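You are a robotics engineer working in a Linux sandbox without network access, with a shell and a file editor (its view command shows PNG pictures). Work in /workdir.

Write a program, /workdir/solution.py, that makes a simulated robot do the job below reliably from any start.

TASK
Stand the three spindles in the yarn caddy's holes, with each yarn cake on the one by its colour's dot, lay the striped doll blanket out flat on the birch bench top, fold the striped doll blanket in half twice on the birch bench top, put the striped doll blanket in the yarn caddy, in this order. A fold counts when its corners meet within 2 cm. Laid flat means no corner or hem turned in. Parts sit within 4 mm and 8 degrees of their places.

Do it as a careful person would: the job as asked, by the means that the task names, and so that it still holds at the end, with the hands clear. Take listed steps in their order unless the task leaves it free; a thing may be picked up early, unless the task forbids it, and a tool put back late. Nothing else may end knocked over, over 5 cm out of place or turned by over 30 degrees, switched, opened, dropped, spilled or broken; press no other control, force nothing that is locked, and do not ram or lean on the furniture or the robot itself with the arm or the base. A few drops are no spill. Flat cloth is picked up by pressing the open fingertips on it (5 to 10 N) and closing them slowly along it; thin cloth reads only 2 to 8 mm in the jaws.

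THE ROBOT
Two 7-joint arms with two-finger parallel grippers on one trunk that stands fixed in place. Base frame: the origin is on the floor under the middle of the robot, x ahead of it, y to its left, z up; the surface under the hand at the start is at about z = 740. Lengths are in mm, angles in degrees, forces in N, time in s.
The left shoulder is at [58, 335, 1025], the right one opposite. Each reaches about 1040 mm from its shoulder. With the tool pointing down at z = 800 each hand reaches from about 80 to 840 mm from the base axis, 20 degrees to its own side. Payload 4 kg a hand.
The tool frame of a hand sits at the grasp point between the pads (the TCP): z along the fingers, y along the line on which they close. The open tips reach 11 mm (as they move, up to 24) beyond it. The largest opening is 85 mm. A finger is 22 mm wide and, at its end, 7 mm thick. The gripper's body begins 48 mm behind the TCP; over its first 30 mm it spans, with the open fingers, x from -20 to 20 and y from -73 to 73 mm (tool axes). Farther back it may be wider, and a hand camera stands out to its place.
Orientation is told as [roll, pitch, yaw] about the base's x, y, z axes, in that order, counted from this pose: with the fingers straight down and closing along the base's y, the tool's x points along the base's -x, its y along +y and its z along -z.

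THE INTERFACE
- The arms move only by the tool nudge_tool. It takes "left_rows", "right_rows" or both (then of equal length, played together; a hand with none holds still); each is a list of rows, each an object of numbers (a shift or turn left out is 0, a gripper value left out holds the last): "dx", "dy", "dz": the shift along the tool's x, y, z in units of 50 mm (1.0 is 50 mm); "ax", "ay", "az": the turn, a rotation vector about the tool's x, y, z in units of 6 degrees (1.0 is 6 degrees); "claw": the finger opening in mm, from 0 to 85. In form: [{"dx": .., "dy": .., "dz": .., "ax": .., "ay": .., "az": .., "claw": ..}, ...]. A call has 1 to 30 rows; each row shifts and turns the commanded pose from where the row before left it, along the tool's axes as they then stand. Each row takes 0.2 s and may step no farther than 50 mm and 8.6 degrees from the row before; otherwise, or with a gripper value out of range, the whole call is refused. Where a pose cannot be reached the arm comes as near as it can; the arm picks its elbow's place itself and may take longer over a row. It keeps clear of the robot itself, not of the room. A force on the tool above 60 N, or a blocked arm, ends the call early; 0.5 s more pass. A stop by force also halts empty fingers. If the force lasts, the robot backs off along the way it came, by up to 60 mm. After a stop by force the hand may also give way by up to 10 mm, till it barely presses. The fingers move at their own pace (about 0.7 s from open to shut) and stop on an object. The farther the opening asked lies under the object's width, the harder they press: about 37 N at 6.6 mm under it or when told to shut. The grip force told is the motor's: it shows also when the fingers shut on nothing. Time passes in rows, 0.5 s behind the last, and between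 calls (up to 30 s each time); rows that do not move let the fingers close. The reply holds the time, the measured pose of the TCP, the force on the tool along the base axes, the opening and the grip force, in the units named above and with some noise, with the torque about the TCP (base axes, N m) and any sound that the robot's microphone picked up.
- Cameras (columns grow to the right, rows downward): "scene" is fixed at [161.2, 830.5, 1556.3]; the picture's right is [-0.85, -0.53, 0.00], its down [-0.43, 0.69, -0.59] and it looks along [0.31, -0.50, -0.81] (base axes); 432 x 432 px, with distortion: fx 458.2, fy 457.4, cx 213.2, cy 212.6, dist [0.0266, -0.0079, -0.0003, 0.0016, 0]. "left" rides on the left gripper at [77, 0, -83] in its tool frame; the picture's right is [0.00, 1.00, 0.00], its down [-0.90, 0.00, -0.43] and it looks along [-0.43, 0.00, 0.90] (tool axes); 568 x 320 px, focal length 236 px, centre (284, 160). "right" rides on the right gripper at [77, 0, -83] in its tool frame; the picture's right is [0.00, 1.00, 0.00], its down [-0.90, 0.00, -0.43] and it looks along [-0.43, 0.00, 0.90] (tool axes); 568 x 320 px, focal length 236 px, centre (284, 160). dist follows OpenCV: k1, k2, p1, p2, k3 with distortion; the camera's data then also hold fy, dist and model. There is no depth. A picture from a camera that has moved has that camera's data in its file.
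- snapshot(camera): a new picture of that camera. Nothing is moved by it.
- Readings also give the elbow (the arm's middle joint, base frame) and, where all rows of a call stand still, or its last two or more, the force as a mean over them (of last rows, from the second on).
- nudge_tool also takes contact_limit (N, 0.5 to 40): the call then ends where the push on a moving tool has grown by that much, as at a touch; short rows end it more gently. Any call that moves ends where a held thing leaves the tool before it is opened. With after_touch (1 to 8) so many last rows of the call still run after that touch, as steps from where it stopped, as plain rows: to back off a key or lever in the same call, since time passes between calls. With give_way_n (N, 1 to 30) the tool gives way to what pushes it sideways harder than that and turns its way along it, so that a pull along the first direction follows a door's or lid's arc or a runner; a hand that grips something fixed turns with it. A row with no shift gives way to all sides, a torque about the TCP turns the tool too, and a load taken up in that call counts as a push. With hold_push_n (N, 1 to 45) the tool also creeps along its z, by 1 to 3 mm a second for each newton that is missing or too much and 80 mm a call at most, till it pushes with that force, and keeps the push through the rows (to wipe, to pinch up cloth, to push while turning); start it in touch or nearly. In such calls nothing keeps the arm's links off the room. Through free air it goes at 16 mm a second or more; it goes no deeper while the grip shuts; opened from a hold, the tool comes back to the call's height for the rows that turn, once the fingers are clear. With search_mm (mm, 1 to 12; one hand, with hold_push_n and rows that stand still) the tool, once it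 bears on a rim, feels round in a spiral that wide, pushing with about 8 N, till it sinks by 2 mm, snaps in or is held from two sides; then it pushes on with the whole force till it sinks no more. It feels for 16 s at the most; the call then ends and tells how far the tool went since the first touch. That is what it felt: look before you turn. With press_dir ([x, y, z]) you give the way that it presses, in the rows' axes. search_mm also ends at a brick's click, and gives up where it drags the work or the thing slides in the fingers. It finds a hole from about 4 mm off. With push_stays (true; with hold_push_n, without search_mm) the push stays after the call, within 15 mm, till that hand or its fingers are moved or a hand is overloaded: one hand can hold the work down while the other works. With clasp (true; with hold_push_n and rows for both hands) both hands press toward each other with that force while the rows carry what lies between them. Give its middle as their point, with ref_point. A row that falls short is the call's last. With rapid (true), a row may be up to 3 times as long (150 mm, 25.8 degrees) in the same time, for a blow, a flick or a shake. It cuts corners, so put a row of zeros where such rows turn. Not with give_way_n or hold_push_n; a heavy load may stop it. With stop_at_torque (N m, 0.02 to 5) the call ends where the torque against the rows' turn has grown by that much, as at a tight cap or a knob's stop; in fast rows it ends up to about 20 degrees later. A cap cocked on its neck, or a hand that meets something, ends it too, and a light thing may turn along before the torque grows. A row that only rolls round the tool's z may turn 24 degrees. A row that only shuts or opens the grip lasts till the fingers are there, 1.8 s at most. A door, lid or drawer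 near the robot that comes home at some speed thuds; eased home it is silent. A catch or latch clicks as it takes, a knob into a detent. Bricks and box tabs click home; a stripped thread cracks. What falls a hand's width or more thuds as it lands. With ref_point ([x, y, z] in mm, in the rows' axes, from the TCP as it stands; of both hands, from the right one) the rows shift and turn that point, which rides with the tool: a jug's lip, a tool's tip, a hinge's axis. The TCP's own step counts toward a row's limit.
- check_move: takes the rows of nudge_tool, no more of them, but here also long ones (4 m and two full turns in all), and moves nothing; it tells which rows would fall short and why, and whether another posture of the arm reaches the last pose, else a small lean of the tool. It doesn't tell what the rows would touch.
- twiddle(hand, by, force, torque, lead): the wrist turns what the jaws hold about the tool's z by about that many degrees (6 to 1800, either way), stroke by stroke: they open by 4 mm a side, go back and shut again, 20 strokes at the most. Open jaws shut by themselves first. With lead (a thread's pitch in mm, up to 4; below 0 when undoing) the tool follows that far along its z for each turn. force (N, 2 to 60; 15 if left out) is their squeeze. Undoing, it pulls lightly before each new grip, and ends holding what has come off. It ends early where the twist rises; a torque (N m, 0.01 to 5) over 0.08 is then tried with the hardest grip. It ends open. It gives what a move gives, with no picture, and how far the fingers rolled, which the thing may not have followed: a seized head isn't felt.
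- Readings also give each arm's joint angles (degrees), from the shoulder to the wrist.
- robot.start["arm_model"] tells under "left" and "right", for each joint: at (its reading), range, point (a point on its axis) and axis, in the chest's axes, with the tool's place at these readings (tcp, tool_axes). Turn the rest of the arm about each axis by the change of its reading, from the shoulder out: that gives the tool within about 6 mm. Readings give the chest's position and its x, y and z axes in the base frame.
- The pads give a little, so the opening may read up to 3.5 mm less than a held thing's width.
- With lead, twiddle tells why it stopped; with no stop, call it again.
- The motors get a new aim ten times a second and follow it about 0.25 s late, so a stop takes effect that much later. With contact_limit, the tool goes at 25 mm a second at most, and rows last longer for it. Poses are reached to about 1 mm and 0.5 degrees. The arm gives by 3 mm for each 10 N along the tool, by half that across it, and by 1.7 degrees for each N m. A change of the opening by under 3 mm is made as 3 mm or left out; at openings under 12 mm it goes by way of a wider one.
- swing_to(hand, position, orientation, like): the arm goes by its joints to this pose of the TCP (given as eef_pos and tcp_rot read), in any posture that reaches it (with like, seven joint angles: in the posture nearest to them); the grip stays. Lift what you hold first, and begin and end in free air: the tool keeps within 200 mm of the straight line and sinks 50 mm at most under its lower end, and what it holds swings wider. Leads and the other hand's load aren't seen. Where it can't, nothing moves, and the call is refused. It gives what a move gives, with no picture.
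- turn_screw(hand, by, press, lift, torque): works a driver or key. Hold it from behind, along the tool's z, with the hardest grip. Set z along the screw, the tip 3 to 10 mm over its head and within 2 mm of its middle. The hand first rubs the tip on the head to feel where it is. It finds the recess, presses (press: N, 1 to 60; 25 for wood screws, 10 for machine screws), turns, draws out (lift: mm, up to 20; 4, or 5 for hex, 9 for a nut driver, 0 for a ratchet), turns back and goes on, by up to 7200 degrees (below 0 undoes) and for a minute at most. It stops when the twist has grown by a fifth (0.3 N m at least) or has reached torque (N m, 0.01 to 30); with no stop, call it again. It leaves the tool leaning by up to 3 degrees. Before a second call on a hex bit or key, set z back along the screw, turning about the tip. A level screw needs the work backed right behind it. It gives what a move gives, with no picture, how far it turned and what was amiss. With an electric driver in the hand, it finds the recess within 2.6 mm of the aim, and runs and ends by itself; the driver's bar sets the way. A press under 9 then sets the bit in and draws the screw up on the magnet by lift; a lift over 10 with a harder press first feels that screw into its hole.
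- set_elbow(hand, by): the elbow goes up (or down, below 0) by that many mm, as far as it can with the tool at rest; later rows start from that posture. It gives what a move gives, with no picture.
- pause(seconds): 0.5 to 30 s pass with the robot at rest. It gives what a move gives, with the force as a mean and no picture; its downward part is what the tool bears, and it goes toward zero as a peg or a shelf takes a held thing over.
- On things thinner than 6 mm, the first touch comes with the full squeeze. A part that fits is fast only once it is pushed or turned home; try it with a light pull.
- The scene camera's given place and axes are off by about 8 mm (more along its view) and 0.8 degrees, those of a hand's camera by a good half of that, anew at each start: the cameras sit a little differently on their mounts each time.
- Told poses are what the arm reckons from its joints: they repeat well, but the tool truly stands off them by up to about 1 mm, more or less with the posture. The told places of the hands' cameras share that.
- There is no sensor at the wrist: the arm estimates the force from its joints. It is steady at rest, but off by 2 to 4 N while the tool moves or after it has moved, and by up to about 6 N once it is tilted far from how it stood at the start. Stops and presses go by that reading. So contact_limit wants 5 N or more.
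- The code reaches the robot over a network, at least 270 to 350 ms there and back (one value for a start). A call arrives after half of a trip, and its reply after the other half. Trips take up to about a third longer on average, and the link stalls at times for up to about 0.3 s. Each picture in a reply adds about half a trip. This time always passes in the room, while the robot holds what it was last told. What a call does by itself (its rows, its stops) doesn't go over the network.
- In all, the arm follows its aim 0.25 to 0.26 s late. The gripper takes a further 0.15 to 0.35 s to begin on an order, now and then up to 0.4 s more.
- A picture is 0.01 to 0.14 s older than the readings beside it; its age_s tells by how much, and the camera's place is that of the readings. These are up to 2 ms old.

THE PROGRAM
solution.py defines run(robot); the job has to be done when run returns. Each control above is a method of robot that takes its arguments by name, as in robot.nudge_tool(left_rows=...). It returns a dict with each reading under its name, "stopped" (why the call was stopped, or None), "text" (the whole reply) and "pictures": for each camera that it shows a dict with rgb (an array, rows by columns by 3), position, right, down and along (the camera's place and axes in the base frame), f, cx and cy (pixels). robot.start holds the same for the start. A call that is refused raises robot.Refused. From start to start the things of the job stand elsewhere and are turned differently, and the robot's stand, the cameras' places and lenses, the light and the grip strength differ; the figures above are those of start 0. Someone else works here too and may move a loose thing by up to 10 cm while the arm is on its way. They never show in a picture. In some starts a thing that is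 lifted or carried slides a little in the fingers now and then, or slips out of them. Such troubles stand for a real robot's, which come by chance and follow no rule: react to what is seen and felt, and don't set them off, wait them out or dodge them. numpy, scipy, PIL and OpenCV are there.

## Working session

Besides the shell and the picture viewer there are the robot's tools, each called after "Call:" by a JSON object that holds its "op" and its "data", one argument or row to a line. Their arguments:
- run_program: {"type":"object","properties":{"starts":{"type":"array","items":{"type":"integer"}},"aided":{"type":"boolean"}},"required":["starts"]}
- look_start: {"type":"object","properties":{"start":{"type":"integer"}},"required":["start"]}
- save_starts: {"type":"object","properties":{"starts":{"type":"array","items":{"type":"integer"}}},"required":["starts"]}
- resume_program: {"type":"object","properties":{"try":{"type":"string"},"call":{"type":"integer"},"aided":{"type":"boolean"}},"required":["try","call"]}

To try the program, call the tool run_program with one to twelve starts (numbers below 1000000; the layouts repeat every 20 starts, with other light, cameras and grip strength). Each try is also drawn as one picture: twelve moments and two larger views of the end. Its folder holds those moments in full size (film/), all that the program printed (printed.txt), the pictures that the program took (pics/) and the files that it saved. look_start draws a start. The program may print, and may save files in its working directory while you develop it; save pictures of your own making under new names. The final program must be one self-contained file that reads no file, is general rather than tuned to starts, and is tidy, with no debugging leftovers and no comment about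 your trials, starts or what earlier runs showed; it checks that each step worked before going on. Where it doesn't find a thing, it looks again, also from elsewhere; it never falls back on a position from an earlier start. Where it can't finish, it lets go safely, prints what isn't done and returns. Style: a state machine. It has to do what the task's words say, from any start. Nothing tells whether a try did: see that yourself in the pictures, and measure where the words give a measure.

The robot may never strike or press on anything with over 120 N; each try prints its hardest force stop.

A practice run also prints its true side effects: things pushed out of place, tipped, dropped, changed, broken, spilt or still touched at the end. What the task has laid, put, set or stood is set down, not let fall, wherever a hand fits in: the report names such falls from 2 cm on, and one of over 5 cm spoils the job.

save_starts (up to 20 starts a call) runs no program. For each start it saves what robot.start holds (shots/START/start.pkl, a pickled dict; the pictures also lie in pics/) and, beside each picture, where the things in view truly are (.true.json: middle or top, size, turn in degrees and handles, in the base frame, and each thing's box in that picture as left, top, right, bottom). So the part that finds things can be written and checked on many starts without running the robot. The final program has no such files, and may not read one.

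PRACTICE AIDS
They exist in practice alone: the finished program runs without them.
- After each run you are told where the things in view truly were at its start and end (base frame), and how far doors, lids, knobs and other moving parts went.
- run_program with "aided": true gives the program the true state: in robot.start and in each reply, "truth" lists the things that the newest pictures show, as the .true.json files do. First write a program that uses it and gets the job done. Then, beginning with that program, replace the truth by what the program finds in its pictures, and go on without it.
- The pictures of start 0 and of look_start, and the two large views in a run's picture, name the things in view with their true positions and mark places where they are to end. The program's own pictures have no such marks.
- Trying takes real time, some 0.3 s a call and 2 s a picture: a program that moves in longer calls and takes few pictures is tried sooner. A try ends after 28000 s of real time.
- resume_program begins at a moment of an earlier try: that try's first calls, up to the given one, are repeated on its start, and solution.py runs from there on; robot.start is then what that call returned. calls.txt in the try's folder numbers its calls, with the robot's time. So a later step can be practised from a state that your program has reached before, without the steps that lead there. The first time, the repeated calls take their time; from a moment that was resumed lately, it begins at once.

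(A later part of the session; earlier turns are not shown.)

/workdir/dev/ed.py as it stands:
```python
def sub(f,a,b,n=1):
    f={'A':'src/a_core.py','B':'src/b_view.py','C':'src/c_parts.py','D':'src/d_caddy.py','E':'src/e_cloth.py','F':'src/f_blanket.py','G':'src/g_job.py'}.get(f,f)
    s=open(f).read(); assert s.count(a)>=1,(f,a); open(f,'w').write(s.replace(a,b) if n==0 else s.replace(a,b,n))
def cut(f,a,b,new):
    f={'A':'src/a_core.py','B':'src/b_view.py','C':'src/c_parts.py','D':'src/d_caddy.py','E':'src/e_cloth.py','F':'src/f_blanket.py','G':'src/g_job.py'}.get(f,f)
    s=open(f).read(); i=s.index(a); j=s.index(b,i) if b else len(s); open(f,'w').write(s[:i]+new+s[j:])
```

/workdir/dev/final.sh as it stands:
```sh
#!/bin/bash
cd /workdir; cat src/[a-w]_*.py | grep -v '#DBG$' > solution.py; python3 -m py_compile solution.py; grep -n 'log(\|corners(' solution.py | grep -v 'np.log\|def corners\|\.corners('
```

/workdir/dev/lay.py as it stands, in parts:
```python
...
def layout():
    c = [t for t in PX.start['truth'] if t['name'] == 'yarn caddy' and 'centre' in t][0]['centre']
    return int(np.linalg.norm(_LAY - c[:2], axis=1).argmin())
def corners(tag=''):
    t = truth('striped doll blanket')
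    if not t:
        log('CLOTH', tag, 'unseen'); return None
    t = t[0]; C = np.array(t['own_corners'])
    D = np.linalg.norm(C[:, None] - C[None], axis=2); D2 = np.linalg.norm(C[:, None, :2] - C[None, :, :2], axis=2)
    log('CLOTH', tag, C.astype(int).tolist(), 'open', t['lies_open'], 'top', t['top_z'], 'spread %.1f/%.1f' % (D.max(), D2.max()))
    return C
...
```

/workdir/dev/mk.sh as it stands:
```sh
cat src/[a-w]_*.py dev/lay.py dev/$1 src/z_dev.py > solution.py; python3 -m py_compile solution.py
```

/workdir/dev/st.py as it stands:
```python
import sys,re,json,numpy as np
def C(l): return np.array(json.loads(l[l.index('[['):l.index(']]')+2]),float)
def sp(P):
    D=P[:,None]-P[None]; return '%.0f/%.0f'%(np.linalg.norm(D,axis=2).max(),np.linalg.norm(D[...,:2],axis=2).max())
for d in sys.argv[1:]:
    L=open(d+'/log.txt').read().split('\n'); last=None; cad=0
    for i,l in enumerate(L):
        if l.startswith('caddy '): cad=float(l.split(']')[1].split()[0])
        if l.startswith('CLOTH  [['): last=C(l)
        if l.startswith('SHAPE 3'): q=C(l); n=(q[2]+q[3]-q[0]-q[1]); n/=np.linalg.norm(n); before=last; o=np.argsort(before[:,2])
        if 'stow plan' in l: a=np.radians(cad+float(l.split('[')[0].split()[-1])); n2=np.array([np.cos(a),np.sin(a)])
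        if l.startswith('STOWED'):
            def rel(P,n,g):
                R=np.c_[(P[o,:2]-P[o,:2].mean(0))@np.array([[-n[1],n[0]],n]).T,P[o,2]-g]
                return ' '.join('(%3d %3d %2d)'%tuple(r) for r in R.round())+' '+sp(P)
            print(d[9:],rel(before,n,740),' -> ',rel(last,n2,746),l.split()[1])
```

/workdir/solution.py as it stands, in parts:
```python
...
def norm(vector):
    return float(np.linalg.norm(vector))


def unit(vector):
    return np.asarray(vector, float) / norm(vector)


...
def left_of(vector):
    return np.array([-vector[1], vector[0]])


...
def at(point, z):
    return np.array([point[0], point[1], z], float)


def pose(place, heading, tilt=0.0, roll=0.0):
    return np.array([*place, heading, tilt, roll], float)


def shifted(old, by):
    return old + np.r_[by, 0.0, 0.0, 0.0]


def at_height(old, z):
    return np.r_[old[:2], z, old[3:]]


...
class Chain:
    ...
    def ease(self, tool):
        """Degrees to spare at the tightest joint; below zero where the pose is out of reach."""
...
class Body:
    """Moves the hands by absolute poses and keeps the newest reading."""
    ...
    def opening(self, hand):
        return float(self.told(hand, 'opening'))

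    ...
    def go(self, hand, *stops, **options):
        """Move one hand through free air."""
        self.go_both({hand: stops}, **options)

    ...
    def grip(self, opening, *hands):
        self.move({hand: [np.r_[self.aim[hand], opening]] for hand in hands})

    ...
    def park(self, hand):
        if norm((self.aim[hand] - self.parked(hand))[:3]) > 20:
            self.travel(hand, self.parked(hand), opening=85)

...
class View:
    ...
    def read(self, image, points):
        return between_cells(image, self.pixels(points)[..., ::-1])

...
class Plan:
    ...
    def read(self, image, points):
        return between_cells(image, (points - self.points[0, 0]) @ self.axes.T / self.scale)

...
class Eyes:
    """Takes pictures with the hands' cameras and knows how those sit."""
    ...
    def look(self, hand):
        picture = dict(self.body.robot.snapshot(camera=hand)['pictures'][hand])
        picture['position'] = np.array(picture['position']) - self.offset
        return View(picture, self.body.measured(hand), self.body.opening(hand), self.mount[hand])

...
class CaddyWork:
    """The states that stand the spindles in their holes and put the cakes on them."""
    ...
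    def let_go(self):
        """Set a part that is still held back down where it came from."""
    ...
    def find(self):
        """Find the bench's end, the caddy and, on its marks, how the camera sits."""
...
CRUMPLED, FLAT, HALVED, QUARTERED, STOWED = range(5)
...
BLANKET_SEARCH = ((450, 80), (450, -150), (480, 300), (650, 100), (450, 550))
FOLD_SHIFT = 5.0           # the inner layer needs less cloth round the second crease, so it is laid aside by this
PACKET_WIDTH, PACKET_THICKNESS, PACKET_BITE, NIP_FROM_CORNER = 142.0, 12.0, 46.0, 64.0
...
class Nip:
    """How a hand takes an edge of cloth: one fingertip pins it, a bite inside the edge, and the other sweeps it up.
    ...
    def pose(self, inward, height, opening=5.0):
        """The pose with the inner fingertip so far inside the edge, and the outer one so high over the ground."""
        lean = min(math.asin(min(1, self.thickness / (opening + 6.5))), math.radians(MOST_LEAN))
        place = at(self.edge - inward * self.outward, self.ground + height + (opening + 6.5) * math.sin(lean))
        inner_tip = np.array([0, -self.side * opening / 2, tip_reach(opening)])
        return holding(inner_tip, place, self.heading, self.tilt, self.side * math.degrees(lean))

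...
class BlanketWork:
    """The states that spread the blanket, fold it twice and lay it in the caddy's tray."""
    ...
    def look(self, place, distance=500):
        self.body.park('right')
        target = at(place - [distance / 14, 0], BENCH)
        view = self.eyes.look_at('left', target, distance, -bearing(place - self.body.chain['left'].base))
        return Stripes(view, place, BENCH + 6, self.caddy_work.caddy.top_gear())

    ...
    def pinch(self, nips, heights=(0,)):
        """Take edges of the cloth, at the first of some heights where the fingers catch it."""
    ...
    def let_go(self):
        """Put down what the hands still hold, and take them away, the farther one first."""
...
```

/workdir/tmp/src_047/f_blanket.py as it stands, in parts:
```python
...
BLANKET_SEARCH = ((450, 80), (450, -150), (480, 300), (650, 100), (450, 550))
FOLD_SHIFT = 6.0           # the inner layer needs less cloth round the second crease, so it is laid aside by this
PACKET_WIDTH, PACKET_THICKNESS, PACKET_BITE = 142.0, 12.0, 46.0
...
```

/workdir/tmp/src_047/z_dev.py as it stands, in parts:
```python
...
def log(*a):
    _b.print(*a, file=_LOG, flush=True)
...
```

```bash
cd /workdir && python3 dev/st.py runs/047_start22[5678] runs/047_start23[01] | cut -c1-200; awk '/STATE stow/{f=1} f' runs/047_start228/log.txt | grep -v 'snap\|^caddy\|sight' | cut -c1-170 | sed -e 's/q \[.*\]//' | head -36
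```

```text
start225 (  2  -6  3) ( -3  -1  7) ( -4   4 13) (  5   3 20) 19/11  ->  ( 12  -1  3) ( -4  -5 23) ( -7   0 30) ( -2   7 44) 44/19 True
start226 (  2  -3  3) ( -3  -2  8) ( -6  -2 13) (  6   6 19) 19/14  ->  (  3  -3  3) ( -4   2  3) ( -3  -2  7) (  4   2 20) 18/9 True
start227 (  3 -12  3) ( -2  27 13) ( -3 -11 13) (  2  -3 24) 40/39  ->  (  4  10  2) ( -5   3  8) (  0 -10  6) (  1  -2 29) 30/20 True
start228 (  4  -1  3) (  2  -2  8) ( -9   1 15) (  3   2 19) 18/14  ->  ( 25   7  2) ( -1  -2  7) (-18  -3 11) ( -7  -2 23) 45/44 False
start228 (  4  -1  3) (  2  -2  8) ( -9   1 15) (  3   2 19) 18/14  ->  ( 25   7  2) ( -1  -2  7) (-18  -3 11) ( -7  -2 23) 45/44 False
start228 (  4  -1  3) (  2  -2  8) ( -9   1 15) (  3   2 19) 18/14  ->  ( 25   7  2) ( -1  -2  7) (-18  -3 11) ( -7  -2 23) 45/44 False
start228 (  4  -1  3) (  2  -2  8) ( -9   1 15) (  3   2 19) 18/14  ->  ( 25   7  2) ( -1  -2  7) (-18  -3 11) ( -7  -2 23) 45/44 False
start228 (  4  -1  3) (  2  -2  8) ( -9   1 15) (  3   2 19) 18/14  ->  ( 25   7  2) ( -1  -2  7) (-18  -3 11) ( -7  -2 23) 45/44 False
start228 (  4  -1  3) (  2  -2  8) ( -9   1 15) (  3   2 19) 18/14  ->  ( 25   7  2) ( -1  -2  7) (-18  -3 11) ( -7  -2 23) 45/44 False
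start228 (  4  -1  3) (  2  -2  8) ( -9   1 15) (  3   2 19) 18/14  ->  ( 25   7  2) ( -1  -2  7) (-18  -3 11) ( -7  -2 23) 45/44 False
start228 (  4  -1  3) (  2  -2  8) ( -9   1 15) (  3   2 19) 18/14  ->  ( 25   7  2) ( -1  -2  7) (-18  -3 11) ( -7  -2 23) 45/44 False
start228 (  4  -1  3) (  2  -2  8) ( -9   1 15) (  3   2 19) 18/14  ->  ( 25   7  2) ( -1  -2  7) (-18  -3 11) ( -7  -2 23) 45/44 False
start228 (  4  -1  3) (  2  -2  8) ( -9   1 15) (  3   2 19) 18/14  ->  ( 25   7  2) ( -1  -2  7) (-18  -3 11) ( -7  -2 23) 45/44 False
start228 (  4  -1  3) (  2  -2  8) ( -9   1 15) (  3   2 19) 18/14  ->  ( 25   7  2) ( -1  -2  7) (-18  -3 11) ( -7  -2 23) 45/44 False
start228 (  4  -1  3) (  2  -2  8) ( -9   1 15) (  3   2 19) 18/14  ->  ( 25   7  2) ( -1  -2  7) (-18  -3 11) ( -7  -2 23) 45/44 False
start228 (  4  -1  3) (  2  -2  8) ( -9   1 15) (  3   2 19) 18/14  ->  ( 25   7  2) ( -1  -2  7) (-18  -3 11) ( -7  -2 23) 45/44 False
start228 (  4  -1  3) (  2  -2  8) ( -9   1 15) (  3   2 19) 18/14  ->  ( 25   7  2) ( -1  -2  7) (-18  -3 11) ( -7  -2 23) 45/44 False
start228 (  4  -1  3) (  2  -2  8) ( -9   1 15) (  3   2 19) 18/14  ->  ( 25   7  2) ( -1  -2  7) (-18  -3 11) ( -7  -2 23) 45/44 False
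start228 (  4  -1  3) (  2  -2  8) ( -9   1 15) (  3   2 19) 18/14  ->  ( 25   7  2) ( -1  -2  7) (-18  -3 11) ( -7  -2 23) 45/44 False
start228 (  4  -1  3) (  2  -2  8) ( -9   1 15) (  3   2 19) 18/14  ->  ( 25   7  2) ( -1  -2  7) (-18  -3 11) ( -7  -2 23) 45/44 False
start228 (  4  -1  3) (  2  -2  8) ( -9   1 15) (  3   2 19) 18/14  ->  ( 25   7  2) ( -1  -2  7) (-18  -3 11) ( -7  -2 23) 45/44 False
start228 (  4  -1  3) (  2  -2  8) ( -9   1 15) (  3   2 19) 18/14  ->  ( 25   7  2) ( -1  -2  7) (-18  -3 11) ( -7  -2 23) 45/44 False
start228 (  4  -1  3) (  2  -2  8) ( -9   1 15) (  3   2 19) 18/14  ->  ( 25   7  2) ( -1  -2  7) (-18  -3 11) ( -7  -2 23) 45/44 False
start228 (  4  -1  3) (  2  -2  8) ( -9   1 15) (  3   2 19) 18/14  ->  ( 25   7  2) ( -1  -2  7) (-18  -3 11) ( -7  -2 23) 45/44 False
start228 (  4  -1  3) (  2  -2  8) ( -9   1 15) (  3   2 19) 18/14  ->  ( 25   7  2) ( -1  -2  7) (-18  -3 11) ( -7  -2 23) 45/44 False
start228 (  4  -1  3) (  2  -2  8) ( -9   1 15) (  3   2 19) 18/14  ->  ( 25   7  2) ( -1  -2  7) (-18  -3 11) ( -7  -2 23) 45/44 False
start228 (  4  -1  3) (  2  -2  8) ( -9   1 15) (  3   2 19) 18/14  ->  ( 25   7  2) ( -1  -2  7) (-18  -3 11) ( -7  -2 23) 45/44 False
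start228 (  4  -1  3) (  2  -2  8) ( -9   1 15) (  3   2 19) 18/14  ->  ( 25   7  2) ( -1  -2  7) (-18  -3 11) ( -7  -2 23) 45/44 False
start228 (  4  -1  3) (  2  -2  8) ( -9   1 15) (  3   2 19) 18/14  ->  ( 25   7  2) ( -1  -2  7) (-18  -3 11) ( -7  -2 23) 45/44 False
start228 (  4  -1  3) (  2  -2  8) ( -9   1 15) (  3   2 19) 18/14  ->  ( 25   7  2) ( -1  -2  7) (-18  -3 11) ( -7  -2 23) 45/44 False
start228 (  4  -1  3) (  2  -2  8) ( -9   1 15) (  3   2 19) 18/14  ->  ( 25   7  2) ( -1  -2  7) (-18  -3 11) ( -7  -2 23) 45/44 False
start228 (  4  -1  3) (  2  -2  8) ( -9   1 15) (  3   2 19) 18/14  ->  ( 25   7  2) ( -1  -2  7) (-18  -3 11) ( -7  -2 23) 45/44 False
start228 (  4  -1  3) (  2  -2  8) ( -9   1 15) (  3   2 19) 18/14  ->  ( 25   7  2) ( -1  -2  7) (-18  -3 11) ( -7  -2 23) 45/44 False
start228 (  4  -1  3) (  2  -2  8) ( -9   1 15) (  3   2 19) 18/14  ->  ( 25   7  2) ( -1  -2  7) (-18  -3 11) ( -7  -2 23) 45/44 False
start228 (  4  -1  3) (  2  -2  8) ( -9   1 15) (  3   2 19) 18/14  ->  ( 25   7  2) ( -1  -2  7) (-18  -3 11) ( -7  -2 23) 45/44 False
start228 (  4  -1  3) (  2  -2  8) ( -9   1 15) (  3   2 19) 18/14  ->  ( 25   7  2) ( -1  -2  7) (-18  -3 11) ( -7  -2 23) 45/44 False
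start230 (  6  -7  3) ( -3  -1  8) ( -4   1 13) (  1   8 20) 24/16  ->  (  6   7  2) ( -6  -5  3) ( -2  -2 12) (  2   0 24) 23/16 True
start231 ( -2  -2  3) ( -5  -2  9) ( -3   3 14) ( 11   0 19) 21/16  ->  (  8   1  3) (-11   1  3) ( -5  -1  9) (  8   0 20) 25/19 True
STATE stow
   #286 nudge l [ 492.5  352.3 1024.    87.6   25.2    0.5] F [-2.6  0.2  0.2] o 85.3 0  t668/1698  
   track False 3 moved 0.9 miss 0.44
   stow plan 26 1 0 [ -68. -169.]
   #288 nudge l [375.3 -63.6 862.5 -82.6  -0.4  11.1] F [-1.  -1.4  1. ] o 56.5 0  t676/1706  
   moved? 11822 13372 4
   #290 nudge l [374.4 -63.5 787.5 -82.5  -0.4  11.1] F [-1.  -0.2 -0.8] o 56.5 0  t678/1709  
   #291 nudge l [374.9 -63.3 765.5 -82.5  -0.3  11.2] F [-3.4  2.7  9.3] o 56.9 2  t680/1714  
   #292 nudge l [391.1 -62.9 767.5 -82.4   0.2  28.2] F [-7.4  1.9 15. ] o 12.2 31  t683/1730  
   #293 nudge l [391.1 -62.9 767.4 -82.3   0.1  28.2] F [-7.4  1.8 15.3] o 12.2 31  t684/1735  
   pinch 0 [('left', 12.2)]
CLOTH pinched [[374, -108, 771], [394, -103, 747], [379, -101, 744], [370, -116, 752]] open 0.24 top 784.0 spread 31.6/27.3
   #294 nudge l [498.6 -46.7 943.1 -82.5  -0.1  27.7] F [-2.6  0.8 -1.3] o 11.9 29  t687/1749  
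   #295 nudge l [536.9 471.3 984.6   2.8  -0.1  28.2] F [-1.9  0.9  0.3] o 10.8 26  t694/1780  
   #296 nudge l [537.2 470.7 936.2   2.8  -0.1  28.3] F [-1.   1.8  0. ] o 10.8 26  t696/1787  
CLOTH carried [[585, 461, 952], [555, 466, 878], [577, 456, 911], [587, 444, 922]] open 0.11 top 955.0 spread 80.0/38.8
   #298 nudge l [541.3 381.  778.    2.9  -0.   28.4] F [-2.2 -4.2  8.1] o 10.8 26  t699/1806  
   #299 nudge l [541.4 380.6 779.1   3.   -0.   28.5] F [-2.   0.3  3.1] o 40.0 0  t702/1820  
   #300 nudge l [542.7 352.5 881.5   3.   -0.   28.4] F [-1.4 -1.4  1.1] o 49.7 0  t704/1828  
STATE survey
   #301 nudge l [ 406.3  433.8 1129.    -1.9   25.     0.4] F [-2.4 -0.4  0.5] o 85.0 0  t707/1831  
survey [536.3 431.7] True []
CLOTH  [[594, 360, 769], [562, 368, 748], [588, 360, 753], [605, 360, 757]] open 0.25 top 783.0 spread 44.7/43.7
   shape 4 across [161.7 165.2 166.2] along [139.  132.7 140.9] cut [5.7 3.9 2.  5. ] filled 0.66
STOWED False 1.0 [ -87.6 -240.9] [ 88.9 -94.1]
STATE spread
   lane 110.0 45.0
SETBACK the blanket is out of reach
STATE let_go
   #303 nudge l [ 330.3  330.3 1078.2   -0.    -0.     0.5] F [-1.3  1.1  1.3] o 85.0 0  t710/1836  
STATE survey
   #304 nudge l [ 412.7  435.  1128.7   -2.1   24.8    0.2] F [-1.9  0.1  0.7] o 85.0 0  t712/1837  
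survey [536.8 431.7] True []
CLOTH  [[594, 360, 769], [562, 368, 748], [588, 360, 753], [605, 360, 757]] open 0.25 top 783.0 spread 44.7/43.7
STOWED False 1.0 [ -87.8 -241.5] [ 88.9 -94.9]
STATE spread
```

```bash
cd /workdir && python3 - <<'E'
exec(open('dev/ed.py').read())
sub('F','FOLD_SHIFT = 5.0 ','FOLD_SHIFT = 6.0 ')
E
cat > dev/r7.py <<'E'
STARTS = [0, 1, 2, 3, 4, 5, 6, 7, 8, 11, 13, 17]
exec(open('/workdir/dev/kinds.py').read())
_once = BlanketWork.fold_once
def fold_once(self):
    C = corners('flat'); o = np.argsort(C[:, 0]); n, f = (p[np.argsort(C[p, 1])] for p in (o[:2], o[2:])); self.order = [n[0], f[0], f[1], n[1]]
    return _once(self)
BlanketWork.fold_once = fold_once
def run(robot):
    body = Body(robot); eyes = Eyes(body); work = CaddyWork(body, eyes); bw = BlanketWork(body, eyes, work)
    kind = list(KINDS)[(STARTS.index(layout()) + ROT) % len(KINDS)]; K = dict(BASE, **KINDS[kind]); log('KIND', kind)
    body.park('right'); work.find()
    state = bw.survey; n = 0
    while state != bw.stow and n < 22:
        log('STATE', state.__name__); n += 1
        try: state = state()
        except Setback as e:
            log('SETBACK', e); state = bw.let_go
    if state != bw.stow: return
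    order = bw.order; c = bw.corners
    for j in range(REPEATS):
        inward = unit(c[1].sum(0) - c[0].sum(0)); corner = min(c[0], key=lambda corner: corner @ left_of(inward)); lat = left_of(inward)
        def rel(tag, look=True):
            if look: eyes.look('left')
            C = corners(tag)
            if C is None: return 0
            R = np.c_[(C[order, :2] - corner) @ np.array([lat, inward]).T, C[order, 2] - 740]
            D2 = np.linalg.norm(R[:, None, :2] - R[None, :, :2], axis=2).max()
            log('REL', kind, j, tag, R.round().astype(int).tolist(), '%.0f' % D2, body.opening('left')); return D2
        if rel('before', False) > 32: break
        try:
            take = max((Nip('left', corner + K['nip'] * lat, -inward, 1, K['bite'], PACKET_THICKNESS, -t) for t in (0, 6, 11)), key=lambda t: min(body.chain['left'].ease(t.pose(t.bite, 0)), 14) - abs(t.tilt) / 2)
            take.press = K['press']
            def along(way): return [shifted(take.pose(a, b, take.thickness), at(l * lat, 0)) for a, b, l in way]
            bw.shape = CRUMPLED; bw.pinch([take]); rel('pinched')
            body.go('left', *along(K['lift']), pace=25)
            way = along(K['way'])
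            body.go('left', at_height(way[0], 980), way[0], pace=25)
            body.go('left', *way[1:-1], pace=25); rel('low')
            body.go('left', way[-1], pace=25); rel('down'); bw.way_down = {}
            if K['open']: body.grip(K['open'], 'left')
            body.go('left', *[np.r_[stop, o] for stop, o in zip(along(K['leave']), K['opens'])], pace=25)
        except Setback as e:
            log('SETBACK', e); bw.let_go()
        bw.stripes = bw.look(bw.place); bw.stripes.rough = None; bw.stripes.corners(QUARTERED); rel('after', False)
        c = bw.stripes.rough
        if c is None: break
        bw.place = c.mean((0, 1))
E
cat > dev/kinds.py <<'E'
ROT, REPEATS = 0, 4
BASE = dict(nip=64, bite=46, press=-1, lift=((51, 45, 0), (86, 105, 0), (155, 180, 0)), way=((124, 165, 0), (114, 119, 0), (50, 45, 0), (20, 26, 0), (35, 4, 0)),
            open=40, leave=((5, 29, 0), (5, 110, 0)), opens=(50, 50))
KINDS = dict(S0={},
             S1=dict(way=((124, 165, -15), (114, 119, -15), (50, 45, -15), (20, 26, -15), (35, 4, 0))),
             S2=dict(way=((124, 165, 0), (114, 119, 0), (60, 52, 0), (36, 32, 0), (42, 18, 0)), leave=((5, 36, 0), (5, 110, 0))),
             S3=dict(way=((124, 165, -22), (100, 119, -22), (40, 45, -22), (8, 24, -22), (18, 6, -17), (38, 4, 0))))
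E
cat > dev/mk2.sh <<'E'
cd /workdir; python3 - "$1" <<'P'
import sys,glob
s=''.join(open(f).read() for f in sorted(glob.glob('src/[a-w]_*.py')))+open('dev/lay.py').read()+open('dev/'+sys.argv[1]).read().replace("exec(open('/workdir/dev/kinds.py').read())",open('dev/kinds.py').read())+open('src/z_dev.py').read()
open('solution.py','w').write(s)
P
python3 -m py_compile solution.py
E
sh dev/mk2.sh r7.py
```

```text
(no output)
```

Call:
{"op": "run_program", "data": {
  "starts": [260,261,262,263,264,265,266,267,268,271,273,277],
  "aided": true
}}

```text
start 260: the program ran to its end; ended at 270 s after 116 calls; force stops 0; side effects: none; picture: runs/050_start260/film.png
truly, at the start (base frame, mm): caddy spindle middle [491.0, 494.0, 752.0], turned 91.0 degrees; yarn cake middle [397.0, 552.0, 766.0], turned -89.0 degrees; caddy spindle middle [490.0, 554.0, 752.0], turned 91.0 degrees; yarn cake middle [395.0, 632.0, 766.0], turned -89.0 degrees; caddy spindle middle [489.0, 614.0, 752.0], turned 91.0 degrees; yarn cake middle [398.0, 472.0, 766.0], turned -89.0 degrees; striped doll blanket middle [447.0, 171.0, 765.0], its own corners [[462.0, 152.0, 743.0], [462.0, 260.0, 743.0], [402.0, 236.0, 758.0], [377.0, 44.0, 743.0]], 26% lying open; birch bench top top [635.0, 455.0, 740.0], turned -90.0 degrees; yarn caddy top [446.0, 553.0, 746.0], turned 91.0 degrees; yarn caddy middle [402.0, 552.0, 756.0], turned 91.0 degrees; orange jumper middle [663.0, -137.0, 769.0], its own corners (two of the hem, then the upper outer ends) [[769.0, -144.0, 744.0], [565.0, -207.0, 743.0], [609.0, -148.0, 743.0], [660.0, -86.0, 743.0]], the middle of its top edge [694.0, -191.0, 741.0], 17% lying open
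truly, at the end (base frame, mm): caddy spindle middle [491.0, 494.0, 752.0], turned 91.0 degrees; yarn cake middle [397.0, 552.0, 766.0], turned -89.0 degrees; caddy spindle middle [490.0, 554.0, 752.0], turned 91.0 degrees; yarn cake middle [395.0, 632.0, 766.0], turned -89.0 degrees; caddy spindle middle [489.0, 614.0, 752.0], turned 91.0 degrees; yarn cake middle [398.0, 472.0, 766.0], turned -89.0 degrees; striped doll blanket middle [405.0, 61.0, 755.0], its own corners [[387.0, -12.0, 743.0], [332.0, -6.0, 743.0], [348.0, -22.0, 748.0], [348.0, -23.0, 743.0]], 26% lying open; birch bench top top [635.0, 455.0, 740.0], turned -90.0 degrees; yarn caddy top [446.0, 553.0, 746.0], turned 91.0 degrees

start 261: the program ran to its end; ended at 455 s after 175 calls; force stops 0; side effects: none; picture: runs/050_start261/film.png
truly, at the start (base frame, mm): caddy spindle middle [575.0, 413.0, 752.0], turned 63.0 degrees; yarn cake middle [519.0, 508.0, 766.0], turned -117.0 degrees; caddy spindle middle [602.0, 467.0, 752.0], turned 63.0 degrees; yarn cake middle [554.0, 580.0, 766.0], turned -116.0 degrees; caddy spindle middle [629.0, 520.0, 752.0], turned 63.0 degrees; yarn cake middle [483.0, 437.0, 766.0], turned -116.0 degrees; striped doll blanket middle [397.0, 120.0, 765.0], its own corners [[412.0, 101.0, 743.0], [412.0, 210.0, 743.0], [352.0, 186.0, 758.0], [327.0, -6.0, 743.0]], 26% lying open; birch bench top top [585.0, 405.0, 740.0], turned -90.0 degrees; yarn caddy top [562.0, 486.0, 746.0], turned 64.0 degrees; yarn caddy middle [523.0, 506.0, 756.0], turned 64.0 degrees; orange jumper middle [613.0, -187.0, 769.0], its own corners (two of the hem, then the upper outer ends) [[719.0, -194.0, 744.0], [515.0, -258.0, 743.0], [559.0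, -198.0, 743.0], [610.0, -136.0, 743.0]], the middle of its top edge [644.0, -242.0, 741.0], 17% lying open
truly, at the end (base frame, mm): caddy spindle middle [575.0, 413.0, 752.0], turned 63.0 degrees; yarn cake middle [519.0, 508.0, 766.0], turned -117.0 degrees; caddy spindle middle [602.0, 467.0, 752.0], turned 63.0 degrees; yarn cake middle [554.0, 580.0, 766.0], turned -116.0 degrees; caddy spindle middle [629.0, 520.0, 752.0], turned 63.0 degrees; yarn cake middle [483.0, 437.0, 766.0], turned -116.0 degrees; striped doll blanket middle [410.0, 27.0, 754.0], its own corners [[324.0, -42.0, 743.0], [333.0, -33.0, 757.0], [342.0, -44.0, 753.0], [334.0, -39.0, 749.0]], 27% lying open; birch bench top top [585.0, 405.0, 740.0], turned -90.0 degrees; yarn caddy top [562.0, 486.0, 746.0], turned 64.0 degrees; orange jumper middle [613.0, -187.0, 769.0], its own corners (two of the hem, then the upper outer ends) [[719.0, -194.0, 744.0], [515.0, -258.0, 743.0], [559.0, -198.0, 743.0], [610.0, -136.0, 743.0]], the middle of its top edge [644.0, -242.0, 741.0], 17% lying open

start 262: the program ran to its end; ended at 485 s after 189 calls; force stops 0; side effects: none; picture: runs/050_start262/film.png
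truly, at the start (base frame, mm): caddy spindle middle [598.0, 674.0, 752.0], turned 156.0 degrees; yarn cake middle [505.0, 613.0, 766.0], turned -24.0 degrees; caddy spindle middle [544.0, 699.0, 752.0], turned 156.0 degrees; yarn cake middle [432.0, 646.0, 766.0], turned -24.0 degrees; caddy spindle middle [489.0, 723.0, 752.0], turned 156.0 degrees; yarn cake middle [578.0, 580.0, 766.0], turned -24.0 degrees; striped doll blanket middle [447.0, 170.0, 765.0], its own corners [[462.0, 151.0, 743.0], [462.0, 260.0, 743.0], [402.0, 236.0, 758.0], [377.0, 44.0, 743.0]], 26% lying open; birch bench top top [635.0, 455.0, 740.0], turned -90.0 degrees; yarn caddy top [525.0, 658.0, 746.0], turned 156.0 degrees; yarn caddy middle [507.0, 618.0, 756.0], turned 156.0 degrees; orange jumper middle [663.0, -137.0, 769.0], its own corners (two of the hem, then the upper outer ends) [[769.0, -144.0, 744.0], [565.0, -208.0, 743.0], [609.0, -148.0, 743.0], [660.0, -86.0, 743.0]], the middle of its top edge [694.0, -192.0, 741.0], 17% lying open
truly, at the end (base frame, mm): caddy spindle middle [598.0, 674.0, 752.0], turned 156.0 degrees; yarn cake middle [505.0, 613.0, 766.0], turned -24.0 degrees; caddy spindle middle [544.0, 699.0, 752.0], turned 156.0 degrees; yarn cake middle [432.0, 646.0, 766.0], turned -24.0 degrees; caddy spindle middle [489.0, 723.0, 752.0], turned 156.0 degrees; yarn cake middle [578.0, 580.0, 766.0], turned -24.0 degrees; striped doll blanket middle [417.0, 44.0, 751.0], its own corners [[343.0, -34.0, 748.0], [346.0, -31.0, 753.0], [345.0, -20.0, 760.0], [342.0, -30.0, 743.0]], 27% lying open; birch bench top top [635.0, 455.0, 740.0], turned -90.0 degrees; yarn caddy top [525.0, 658.0, 746.0], turned 156.0 degrees; orange jumper middle [663.0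, -137.0, 769.0], its own corners (two of the hem, then the upper outer ends) [[769.0, -144.0, 744.0], [565.0, -208.0, 743.0], [609.0, -148.0, 743.0], [660.0, -86.0, 743.0]], the middle of its top edge [694.0, -192.0, 741.0], 17% lying open

start 263: the program ran to its end; ended at 316 s after 133 calls; force stops 0; side effects: none; picture: runs/050_start263/film.png
truly, at the start (base frame, mm): caddy spindle middle [554.0, 401.0, 752.0], turned 108.0 degrees; yarn cake middle [446.0, 429.0, 766.0], turned -72.0 degrees; caddy spindle middle [535.0, 458.0, 752.0], turned 108.0 degrees; yarn cake middle [421.0, 505.0, 766.0], turned -72.0 degrees; caddy spindle middle [516.0, 515.0, 752.0], turned 108.0 degrees; yarn cake middle [471.0, 353.0, 766.0], turned -72.0 degrees; striped doll blanket middle [397.0, 21.0, 765.0], its own corners [[412.0, 2.0, 743.0], [412.0, 110.0, 743.0], [352.0, 86.0, 758.0], [327.0, -106.0, 743.0]], 26% lying open; birch bench top top [585.0, 305.0, 740.0], turned -90.0 degrees; yarn caddy top [493.0, 444.0, 746.0], turned 108.0 degrees; yarn caddy middle [451.0, 430.0, 756.0], turned 108.0 degrees
truly, at the end (base frame, mm): caddy spindle middle [554.0, 401.0, 752.0], turned 108.0 degrees; yarn cake middle [446.0, 429.0, 766.0], turned -72.0 degrees; caddy spindle middle [535.0, 458.0, 752.0], turned 108.0 degrees; yarn cake middle [421.0, 505.0, 766.0], turned -72.0 degrees; caddy spindle middle [516.0, 515.0, 752.0], turned 108.0 degrees; yarn cake middle [471.0, 353.0, 766.0], turned -72.0 degrees; striped doll blanket middle [429.0, -40.0, 755.0], its own corners [[390.0, -105.0, 743.0], [340.0, -90.0, 744.0], [350.0, -107.0, 746.0], [356.0, -109.0, 743.0]], 26% lying open; birch bench top top [585.0, 305.0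, 740.0], turned -90.0 degrees; yarn caddy top [493.0, 444.0, 746.0], turned 108.0 degrees; orange jumper middle [613.0, -287.0, 769.0], its own corners (two of the hem, then the upper outer ends) [[719.0, -294.0, 744.0], [515.0, -357.0, 743.0], [559.0, -298.0, 743.0], [610.0, -236.0, 743.0]], the middle of its top edge [644.0, -341.0, 741.0], 17% lying open

start 264: the program ran to its end; ended at 466 s after 178 calls; force stops 0; side effects: none; picture: runs/050_start264/film.png
truly, at the start (base frame, mm): caddy spindle middle [650.0, 542.0, 752.0], turned 124.0 degrees; yarn cake middle [539.0, 538.0, 766.0], turned -56.0 degrees; caddy spindle middle [616.0, 591.0, 752.0], turned 124.0 degrees; yarn cake middle [494.0, 604.0, 766.0], turned -55.0 degrees; caddy spindle middle [582.0, 641.0, 752.0], turned 124.0 degrees; yarn cake middle [584.0, 472.0, 766.0], turned -55.0 degrees; striped doll blanket middle [497.0, 120.0, 765.0], its own corners [[512.0, 101.0, 743.0], [512.0, 210.0, 743.0], [452.0, 186.0, 758.0], [427.0, -6.0, 743.0]], 26% lying open; birch bench top top [685.0, 405.0, 740.0], turned -90.0 degrees; yarn caddy top [579.0, 566.0, 746.0], turned 125.0 degrees; yarn caddy middle [543.0, 541.0, 756.0], turned 125.0 degrees
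truly, at the end (base frame, mm): caddy spindle middle [650.0, 542.0, 752.0], turned 124.0 degrees; yarn cake middle [539.0, 538.0, 766.0], turned -56.0 degrees; caddy spindle middle [616.0, 591.0, 752.0], turned 124.0 degrees; yarn cake middle [494.0, 604.0, 766.0], turned -55.0 degrees; caddy spindle middle [582.0, 641.0, 752.0], turned 124.0 degrees; yarn cake middle [584.0, 472.0, 766.0], turned -55.0 degrees; striped doll blanket middle [441.0, 7.0, 752.0], its own corners [[346.0, -53.0, 745.0], [434.0, -106.0, 743.0], [416.0, 19.0, 742.0], [426.0, 217.0, 746.0]], 42% lying open; birch bench top top [685.0, 405.0, 740.0], turned -90.0 degrees; yarn caddy top [579.0, 566.0, 746.0], turned 125.0 degrees; yarn caddy middle [543.0, 541.0, 756.0], turned 125.0 degrees

start 265: the program ran to its end; ended at 526 s after 206 calls; force stops 0; side effects: none; picture: runs/050_start265/film.png
truly, at the start (base frame, mm): caddy spindle middle [504.0, 314.0, 752.0], turned 67.0 degrees; yarn cake middle [441.0, 406.0, 766.0], turned -113.0 degrees; caddy spindle middle [527.0, 369.0, 752.0], turned 67.0 degrees; yarn cake middle [473.0, 480.0, 766.0], turned -113.0 degrees; caddy spindle middle [551.0, 424.0, 752.0], turned 67.0 degrees; yarn cake middle [410.0, 332.0, 766.0], turned -113.0 degrees; striped doll blanket middle [397.0, 20.0, 765.0], its own corners [[412.0, 1.0, 743.0], [412.0, 110.0, 743.0], [352.0, 86.0, 758.0], [327.0, -106.0, 743.0]], 26% lying open; birch bench top top [585.0, 305.0, 740.0], turned -90.0 degrees; yarn caddy top [486.0, 387.0, 746.0], turned 67.0 degrees; yarn caddy middle [446.0, 404.0, 756.0], turned 67.0 degrees
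truly, at the end (base frame, mm): caddy spindle middle [504.0, 314.0, 752.0], turned 67.0 degrees; yarn cake middle [441.0, 406.0, 766.0], turned -113.0 degrees; caddy spindle middle [527.0, 369.0, 752.0], turned 67.0 degrees; yarn cake middle [473.0, 480.0, 766.0], turned -113.0 degrees; caddy spindle middle [551.0, 424.0, 752.0], turned 67.0 degrees; yarn cake middle [410.0, 332.0, 766.0], turned -113.0 degrees; striped doll blanket middle [392.0, -65.0, 754.0], its own corners [[318.0, -132.0, 759.0], [311.0, -126.0, 750.0], [308.0, -94.0, 743.0], [314.0, -115.0, 775.0]], 25% lying open; birch bench top top [585.0, 305.0, 740.0], turned -90.0 degrees; yarn caddy top [486.0, 387.0, 746.0], turned 67.0 degrees; orange jumper middle [613.0, -287.0, 769.0], its own corners (two of the hem, then the upper outer ends) [[719.0, -294.0, 744.0], [515.0, -358.0, 743.0], [559.0, -298.0, 743.0], [610.0, -236.0, 743.0]], the middle of its top edge [644.0, -342.0, 741.0], 17% lying open

start 266: the program ran to its end; ended at 274 s after 115 calls; force stops 0; side effects: none; picture: runs/050_start266/film.png
truly, at the start (base frame, mm): caddy spindle middle [526.0, 688.0, 752.0], turned 163.0 degrees; yarn cake middle [442.0, 616.0, 766.0], turned -17.0 degrees; caddy spindle middle [469.0, 706.0, 752.0], turned 163.0 degrees; yarn cake middle [365.0, 640.0, 766.0], turned -17.0 degrees; caddy spindle middle [412.0, 723.0, 752.0], turned 163.0 degrees; yarn cake middle [518.0, 593.0, 766.0], turned -17.0 degrees; striped doll blanket middle [447.0, 170.0, 765.0], its own corners [[462.0, 151.0, 743.0], [462.0, 260.0, 743.0], [402.0, 236.0, 758.0], [377.0, 44.0, 743.0]], 26% lying open; birch bench top top [635.0, 455.0, 740.0], turned -90.0 degrees; yarn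 caddy top [456.0, 663.0, 746.0], turned 163.0 degrees; yarn caddy middle [443.0, 621.0, 756.0], turned 163.0 degrees; orange jumper middle [663.0, -137.0, 769.0], its own corners (two of the hem, then the upper outer ends) [[769.0, -144.0, 744.0], [565.0, -208.0, 743.0], [609.0, -148.0, 743.0], [660.0, -86.0, 743.0]], the middle of its top edge [694.0, -192.0, 741.0], 17% lying open
truly, at the end (base frame, mm): caddy spindle middle [526.0, 688.0, 752.0], turned 163.0 degrees; yarn cake middle [442.0, 616.0, 766.0], turned -17.0 degrees; caddy spindle middle [469.0, 706.0, 752.0], turned 163.0 degrees; yarn cake middle [365.0, 640.0, 766.0], turned -17.0 degrees; caddy spindle middle [412.0, 723.0, 752.0], turned 163.0 degrees; yarn cake middle [518.0, 593.0, 766.0], turned -17.0 degrees; striped doll blanket middle [397.0, 29.0, 756.0], its own corners [[330.0, -34.0, 743.0], [318.0, -25.0, 751.0], [332.0, -43.0, 747.0], [325.0, -30.0, 746.0]], 26% lying open; birch bench top top [635.0, 455.0, 740.0], turned -90.0 degrees; yarn caddy top [456.0, 663.0, 746.0], turned 163.0 degrees

start 267: the program ran to its end; ended at 514 s after 204 calls; force stops 0; side effects: none; picture: runs/050_start267/film.png
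truly, at the start (base frame, mm): caddy spindle middle [519.0, 712.0, 752.0], turned -158.0 degrees; yarn cake middle [499.0, 603.0, 766.0], turned 22.0 degrees; caddy spindle middle [463.0, 689.0, 752.0], turned -158.0 degrees; yarn cake middle [425.0, 572.0, 766.0], turned 22.0 degrees; caddy spindle middle [408.0, 666.0, 752.0], turned -158.0 degrees; yarn cake middle [573.0, 633.0, 766.0], turned 22.0 degrees; striped doll blanket middle [447.0, 171.0, 765.0], its own corners [[462.0, 152.0, 743.0], [462.0, 260.0, 743.0], [402.0, 236.0, 758.0], [377.0, 44.0, 743.0]], 26% lying open; birch bench top top [635.0, 455.0, 740.0], turned -90.0 degrees; yarn caddy top [480.0, 648.0, 746.0], turned -158.0 degrees; yarn caddy middle [497.0, 607.0, 756.0], turned -158.0 degrees
truly, at the end (base frame, mm): caddy spindle middle [519.0, 712.0, 752.0], turned -158.0 degrees; yarn cake middle [499.0, 603.0, 766.0], turned 22.0 degrees; caddy spindle middle [463.0, 689.0, 752.0], turned -158.0 degrees; yarn cake middle [425.0, 572.0, 766.0], turned 22.0 degrees; caddy spindle middle [408.0, 666.0, 752.0], turned -158.0 degrees; yarn cake middle [573.0, 633.0, 766.0], turned 22.0 degrees; striped doll blanket middle [431.0, 57.0, 753.0], its own corners [[358.0, -20.0, 748.0], [360.0, -19.0, 753.0], [360.0, -7.0, 759.0], [355.0, -14.0, 743.0]], 27% lying open; birch bench top top [635.0, 455.0, 740.0], turned -90.0 degrees; yarn caddy top [480.0, 648.0, 746.0], turned -158.0 degrees; orange jumper middle [663.0, -137.0, 769.0], its own corners (two of the hem, then the upper outer ends) [[769.0, -144.0, 744.0], [565.0, -207.0, 743.0], [609.0, -148.0, 743.0], [660.0, -86.0, 743.0]], the middle of its top edge [694.0, -191.0, 741.0], 17% lying open

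start 268: the program ran to its end; ended at 273 s after 120 calls; force stops 0; side effects: none; picture: runs/050_start268/film.png
truly, at the start (base frame, mm): caddy spindle middle [578.0, 372.0, 752.0], turned 93.0 degrees; yarn cake middle [482.0, 428.0, 766.0], turned -87.0 degrees; caddy spindle middle [575.0, 432.0, 752.0], turned 93.0 degrees; yarn cake middle [478.0, 508.0, 766.0], turned -87.0 degrees; caddy spindle middle [572.0, 492.0, 752.0], turned 93.0 degrees; yarn cake middle [485.0, 348.0, 766.0], turned -87.0 degrees; striped doll blanket middle [397.0, 21.0, 765.0], its own corners [[412.0, 2.0, 743.0], [412.0, 110.0, 743.0], [352.0, 86.0, 758.0], [327.0, -106.0, 743.0]], 26% lying open; birch bench top top [585.0, 305.0, 740.0], turned -90.0 degrees; yarn caddy top [531.0, 430.0, 746.0], turned 93.0 degrees; yarn caddy middle [487.0, 428.0, 756.0], turned 93.0 degrees
truly, at the end (base frame, mm): caddy spindle middle [578.0, 372.0, 752.0], turned 93.0 degrees; yarn cake middle [482.0, 428.0, 766.0], turned -87.0 degrees; caddy spindle middle [575.0, 432.0, 752.0], turned 93.0 degrees; yarn cake middle [478.0, 508.0, 766.0], turned -87.0 degrees; caddy spindle middle [572.0, 492.0, 752.0], turned 93.0 degrees; yarn cake middle [485.0, 348.0, 766.0], turned -87.0 degrees; striped doll blanket middle [412.0, -24.0, 754.0], its own corners [[370.0, -92.0, 742.0], [344.0, -97.0, 752.0], [348.0, -109.0, 748.0], [350.0, -108.0, 743.0]], 26% lying open; birch bench top top [585.0, 305.0, 740.0], turned -90.0 degrees; yarn caddy top [531.0, 430.0, 746.0], turned 93.0 degrees; orange jumper middle [613.0, -287.0, 769.0], its own corners (two of the hem, then the upper outer ends) [[719.0, -294.0, 744.0], [515.0, -357.0, 743.0], [559.0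, -298.0, 743.0], [610.0, -236.0, 743.0]], the middle of its top edge [644.0, -341.0, 741.0], 17% lying open

start 271: the program ran to its end; ended at 202 s after 85 calls; force stops 0; side effects: none; picture: runs/050_start271/film.png
truly, at the start (base frame, mm): caddy spindle middle [301.0, 485.0, 752.0], turned -90.0 degrees; yarn cake middle [395.0, 425.0, 766.0], turned 90.0 degrees; caddy spindle middle [301.0, 425.0, 752.0], turned -90.0 degrees; yarn cake middle [395.0, 345.0, 766.0], turned 90.0 degrees; caddy spindle middle [301.0, 365.0, 752.0], turned -90.0 degrees; yarn cake middle [395.0, 505.0, 766.0], turned 90.0 degrees; striped doll blanket middle [397.0, 20.0, 765.0], its own corners [[412.0, 1.0, 743.0], [412.0, 110.0, 743.0], [352.0, 86.0, 758.0], [327.0, -106.0, 743.0]], 26% lying open; birch bench top top [585.0, 305.0, 740.0], turned -90.0 degrees; yarn caddy top [346.0, 425.0, 746.0], turned -90.0 degrees; yarn caddy middle [390.0, 425.0, 756.0], turned -90.0 degrees
truly, at the end (base frame, mm): caddy spindle middle [301.0, 485.0, 752.0], turned -90.0 degrees; yarn cake middle [395.0, 425.0, 766.0], turned 90.0 degrees; caddy spindle middle [301.0, 425.0, 752.0], turned -90.0 degrees; yarn cake middle [395.0, 345.0, 766.0], turned 90.0 degrees; caddy spindle middle [301.0, 365.0, 752.0], turned -90.0 degrees; yarn cake middle [395.0, 505.0, 766.0], turned 90.0 degrees; striped doll blanket middle [406.0, -33.0, 755.0], its own corners [[316.0, -51.0, 748.0], [312.0, -68.0, 771.0], [319.0, -83.0, 756.0], [317.0, -78.0, 750.0]], 26% lying open; birch bench top top [585.0, 305.0, 740.0], turned -90.0 degrees; yarn caddy top [346.0, 425.0, 746.0], turned -90.0 degrees; orange jumper middle [613.0, -287.0, 769.0], its own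 corners (two of the hem, then the upper outer ends) [[719.0, -294.0, 744.0], [515.0, -358.0, 743.0], [559.0, -298.0, 743.0], [610.0, -236.0, 743.0]], the middle of its top edge [644.0, -342.0, 741.0], 17% lying open

start 273: the program ran to its end; ended at 453 s after 177 calls; force stops 0; side effects: none; picture: runs/050_start273/film.png
truly, at the start (base frame, mm): caddy spindle middle [399.0, 453.0, 752.0], turned -19.0 degrees; yarn cake middle [485.0, 522.0, 766.0], turned 161.0 degrees; caddy spindle middle [455.0, 433.0, 752.0], turned -19.0 degrees; yarn cake middle [561.0, 496.0, 766.0], turned 161.0 degrees; caddy spindle middle [512.0, 414.0, 752.0], turned -19.0 degrees; yarn cake middle [410.0, 548.0, 766.0], turned 161.0 degrees; striped doll blanket middle [447.0, 171.0, 765.0], its own corners [[462.0, 152.0, 743.0], [462.0, 260.0, 743.0], [402.0, 236.0, 758.0], [377.0, 44.0, 743.0]], 26% lying open; birch bench top top [635.0, 455.0, 740.0], turned -90.0 degrees; yarn caddy top [470.0, 476.0, 746.0], turned -19.0 degrees; yarn caddy middle [484.0, 517.0, 756.0], turned -19.0 degrees; orange jumper middle [663.0, -137.0, 769.0], its own corners (two of the hem, then the upper outer ends) [[769.0, -144.0, 744.0], [565.0, -207.0, 743.0], [609.0, -148.0, 743.0], [660.0, -86.0, 743.0]], the middle of its top edge [694.0, -191.0, 741.0], 17% lying open
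truly, at the end (base frame, mm): caddy spindle middle [399.0, 453.0, 752.0], turned -19.0 degrees; yarn cake middle [485.0, 522.0, 766.0], turned 161.0 degrees; caddy spindle middle [455.0, 433.0, 752.0], turned -19.0 degrees; yarn cake middle [561.0, 496.0, 766.0], turned 161.0 degrees; caddy spindle middle [512.0, 414.0, 752.0], turned -19.0 degrees; yarn cake middle [410.0, 548.0, 766.0], turned 161.0 degrees; striped doll blanket middle [432.0, 124.0, 750.0], its own corners [[546.0, 277.0, 743.0], [504.0, 144.0, 769.0], [356.0, -67.0, 749.0], [476.0, 22.0, 744.0]], 53% lying open; birch bench top top [635.0, 455.0, 740.0], turned -90.0 degrees; yarn caddy top [470.0, 476.0, 746.0], turned -19.0 degrees; yarn caddy middle [484.0, 517.0, 756.0], turned -19.0 degrees

start 277: the program ran to its end; ended at 477 s after 189 calls; force stops 0; side effects: none; picture: runs/050_start277/film.png
truly, at the start (base frame, mm): caddy spindle middle [385.0, 475.0, 752.0], turned -21.0 degrees; yarn cake middle [474.0, 542.0, 766.0], turned 159.0 degrees; caddy spindle middle [441.0, 454.0, 752.0], turned -21.0 degrees; yarn cake middle [548.0, 514.0, 766.0], turned 159.0 degrees; caddy spindle middle [497.0, 433.0, 752.0], turned -21.0 degrees; yarn cake middle [399.0, 570.0, 766.0], turned 159.0 degrees; striped doll blanket middle [397.0, 171.0, 765.0], its own corners [[412.0, 152.0, 743.0], [412.0, 260.0, 743.0], [352.0, 236.0, 758.0], [327.0, 44.0, 743.0]], 26% lying open; birch bench top top [585.0, 455.0, 740.0], turned -90.0 degrees; yarn caddy top [456.0, 496.0, 746.0], turned -21.0 degrees; yarn caddy middle [472.0, 537.0, 756.0], turned -21.0 degrees; orange jumper middle [613.0, -137.0, 769.0], its own corners (two of the hem, then the upper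 outer ends) [[719.0, -144.0, 744.0], [515.0, -207.0, 743.0], [559.0, -148.0, 743.0], [610.0, -86.0, 743.0]], the middle of its top edge [644.0, -191.0, 741.0], 17% lying open
truly, at the end (base frame, mm): caddy spindle middle [385.0, 475.0, 752.0], turned -21.0 degrees; yarn cake middle [474.0, 542.0, 766.0], turned 159.0 degrees; caddy spindle middle [441.0, 454.0, 752.0], turned -21.0 degrees; yarn cake middle [548.0, 514.0, 766.0], turned 159.0 degrees; caddy spindle middle [497.0, 433.0, 752.0], turned -21.0 degrees; yarn cake middle [399.0, 570.0, 766.0], turned 159.0 degrees; striped doll blanket middle [405.0, 37.0, 755.0], its own corners [[327.0, -23.0, 744.0], [322.0, -18.0, 745.0], [323.0, -6.0, 752.0], [342.0, -24.0, 743.0]], 25% lying open; birch bench top top [585.0, 455.0, 740.0], turned -90.0 degrees; yarn caddy top [456.0, 496.0, 746.0], turned -21.0 degrees; low basket middle [618.0, -345.0, 770.0], turned -87.0 degrees
```

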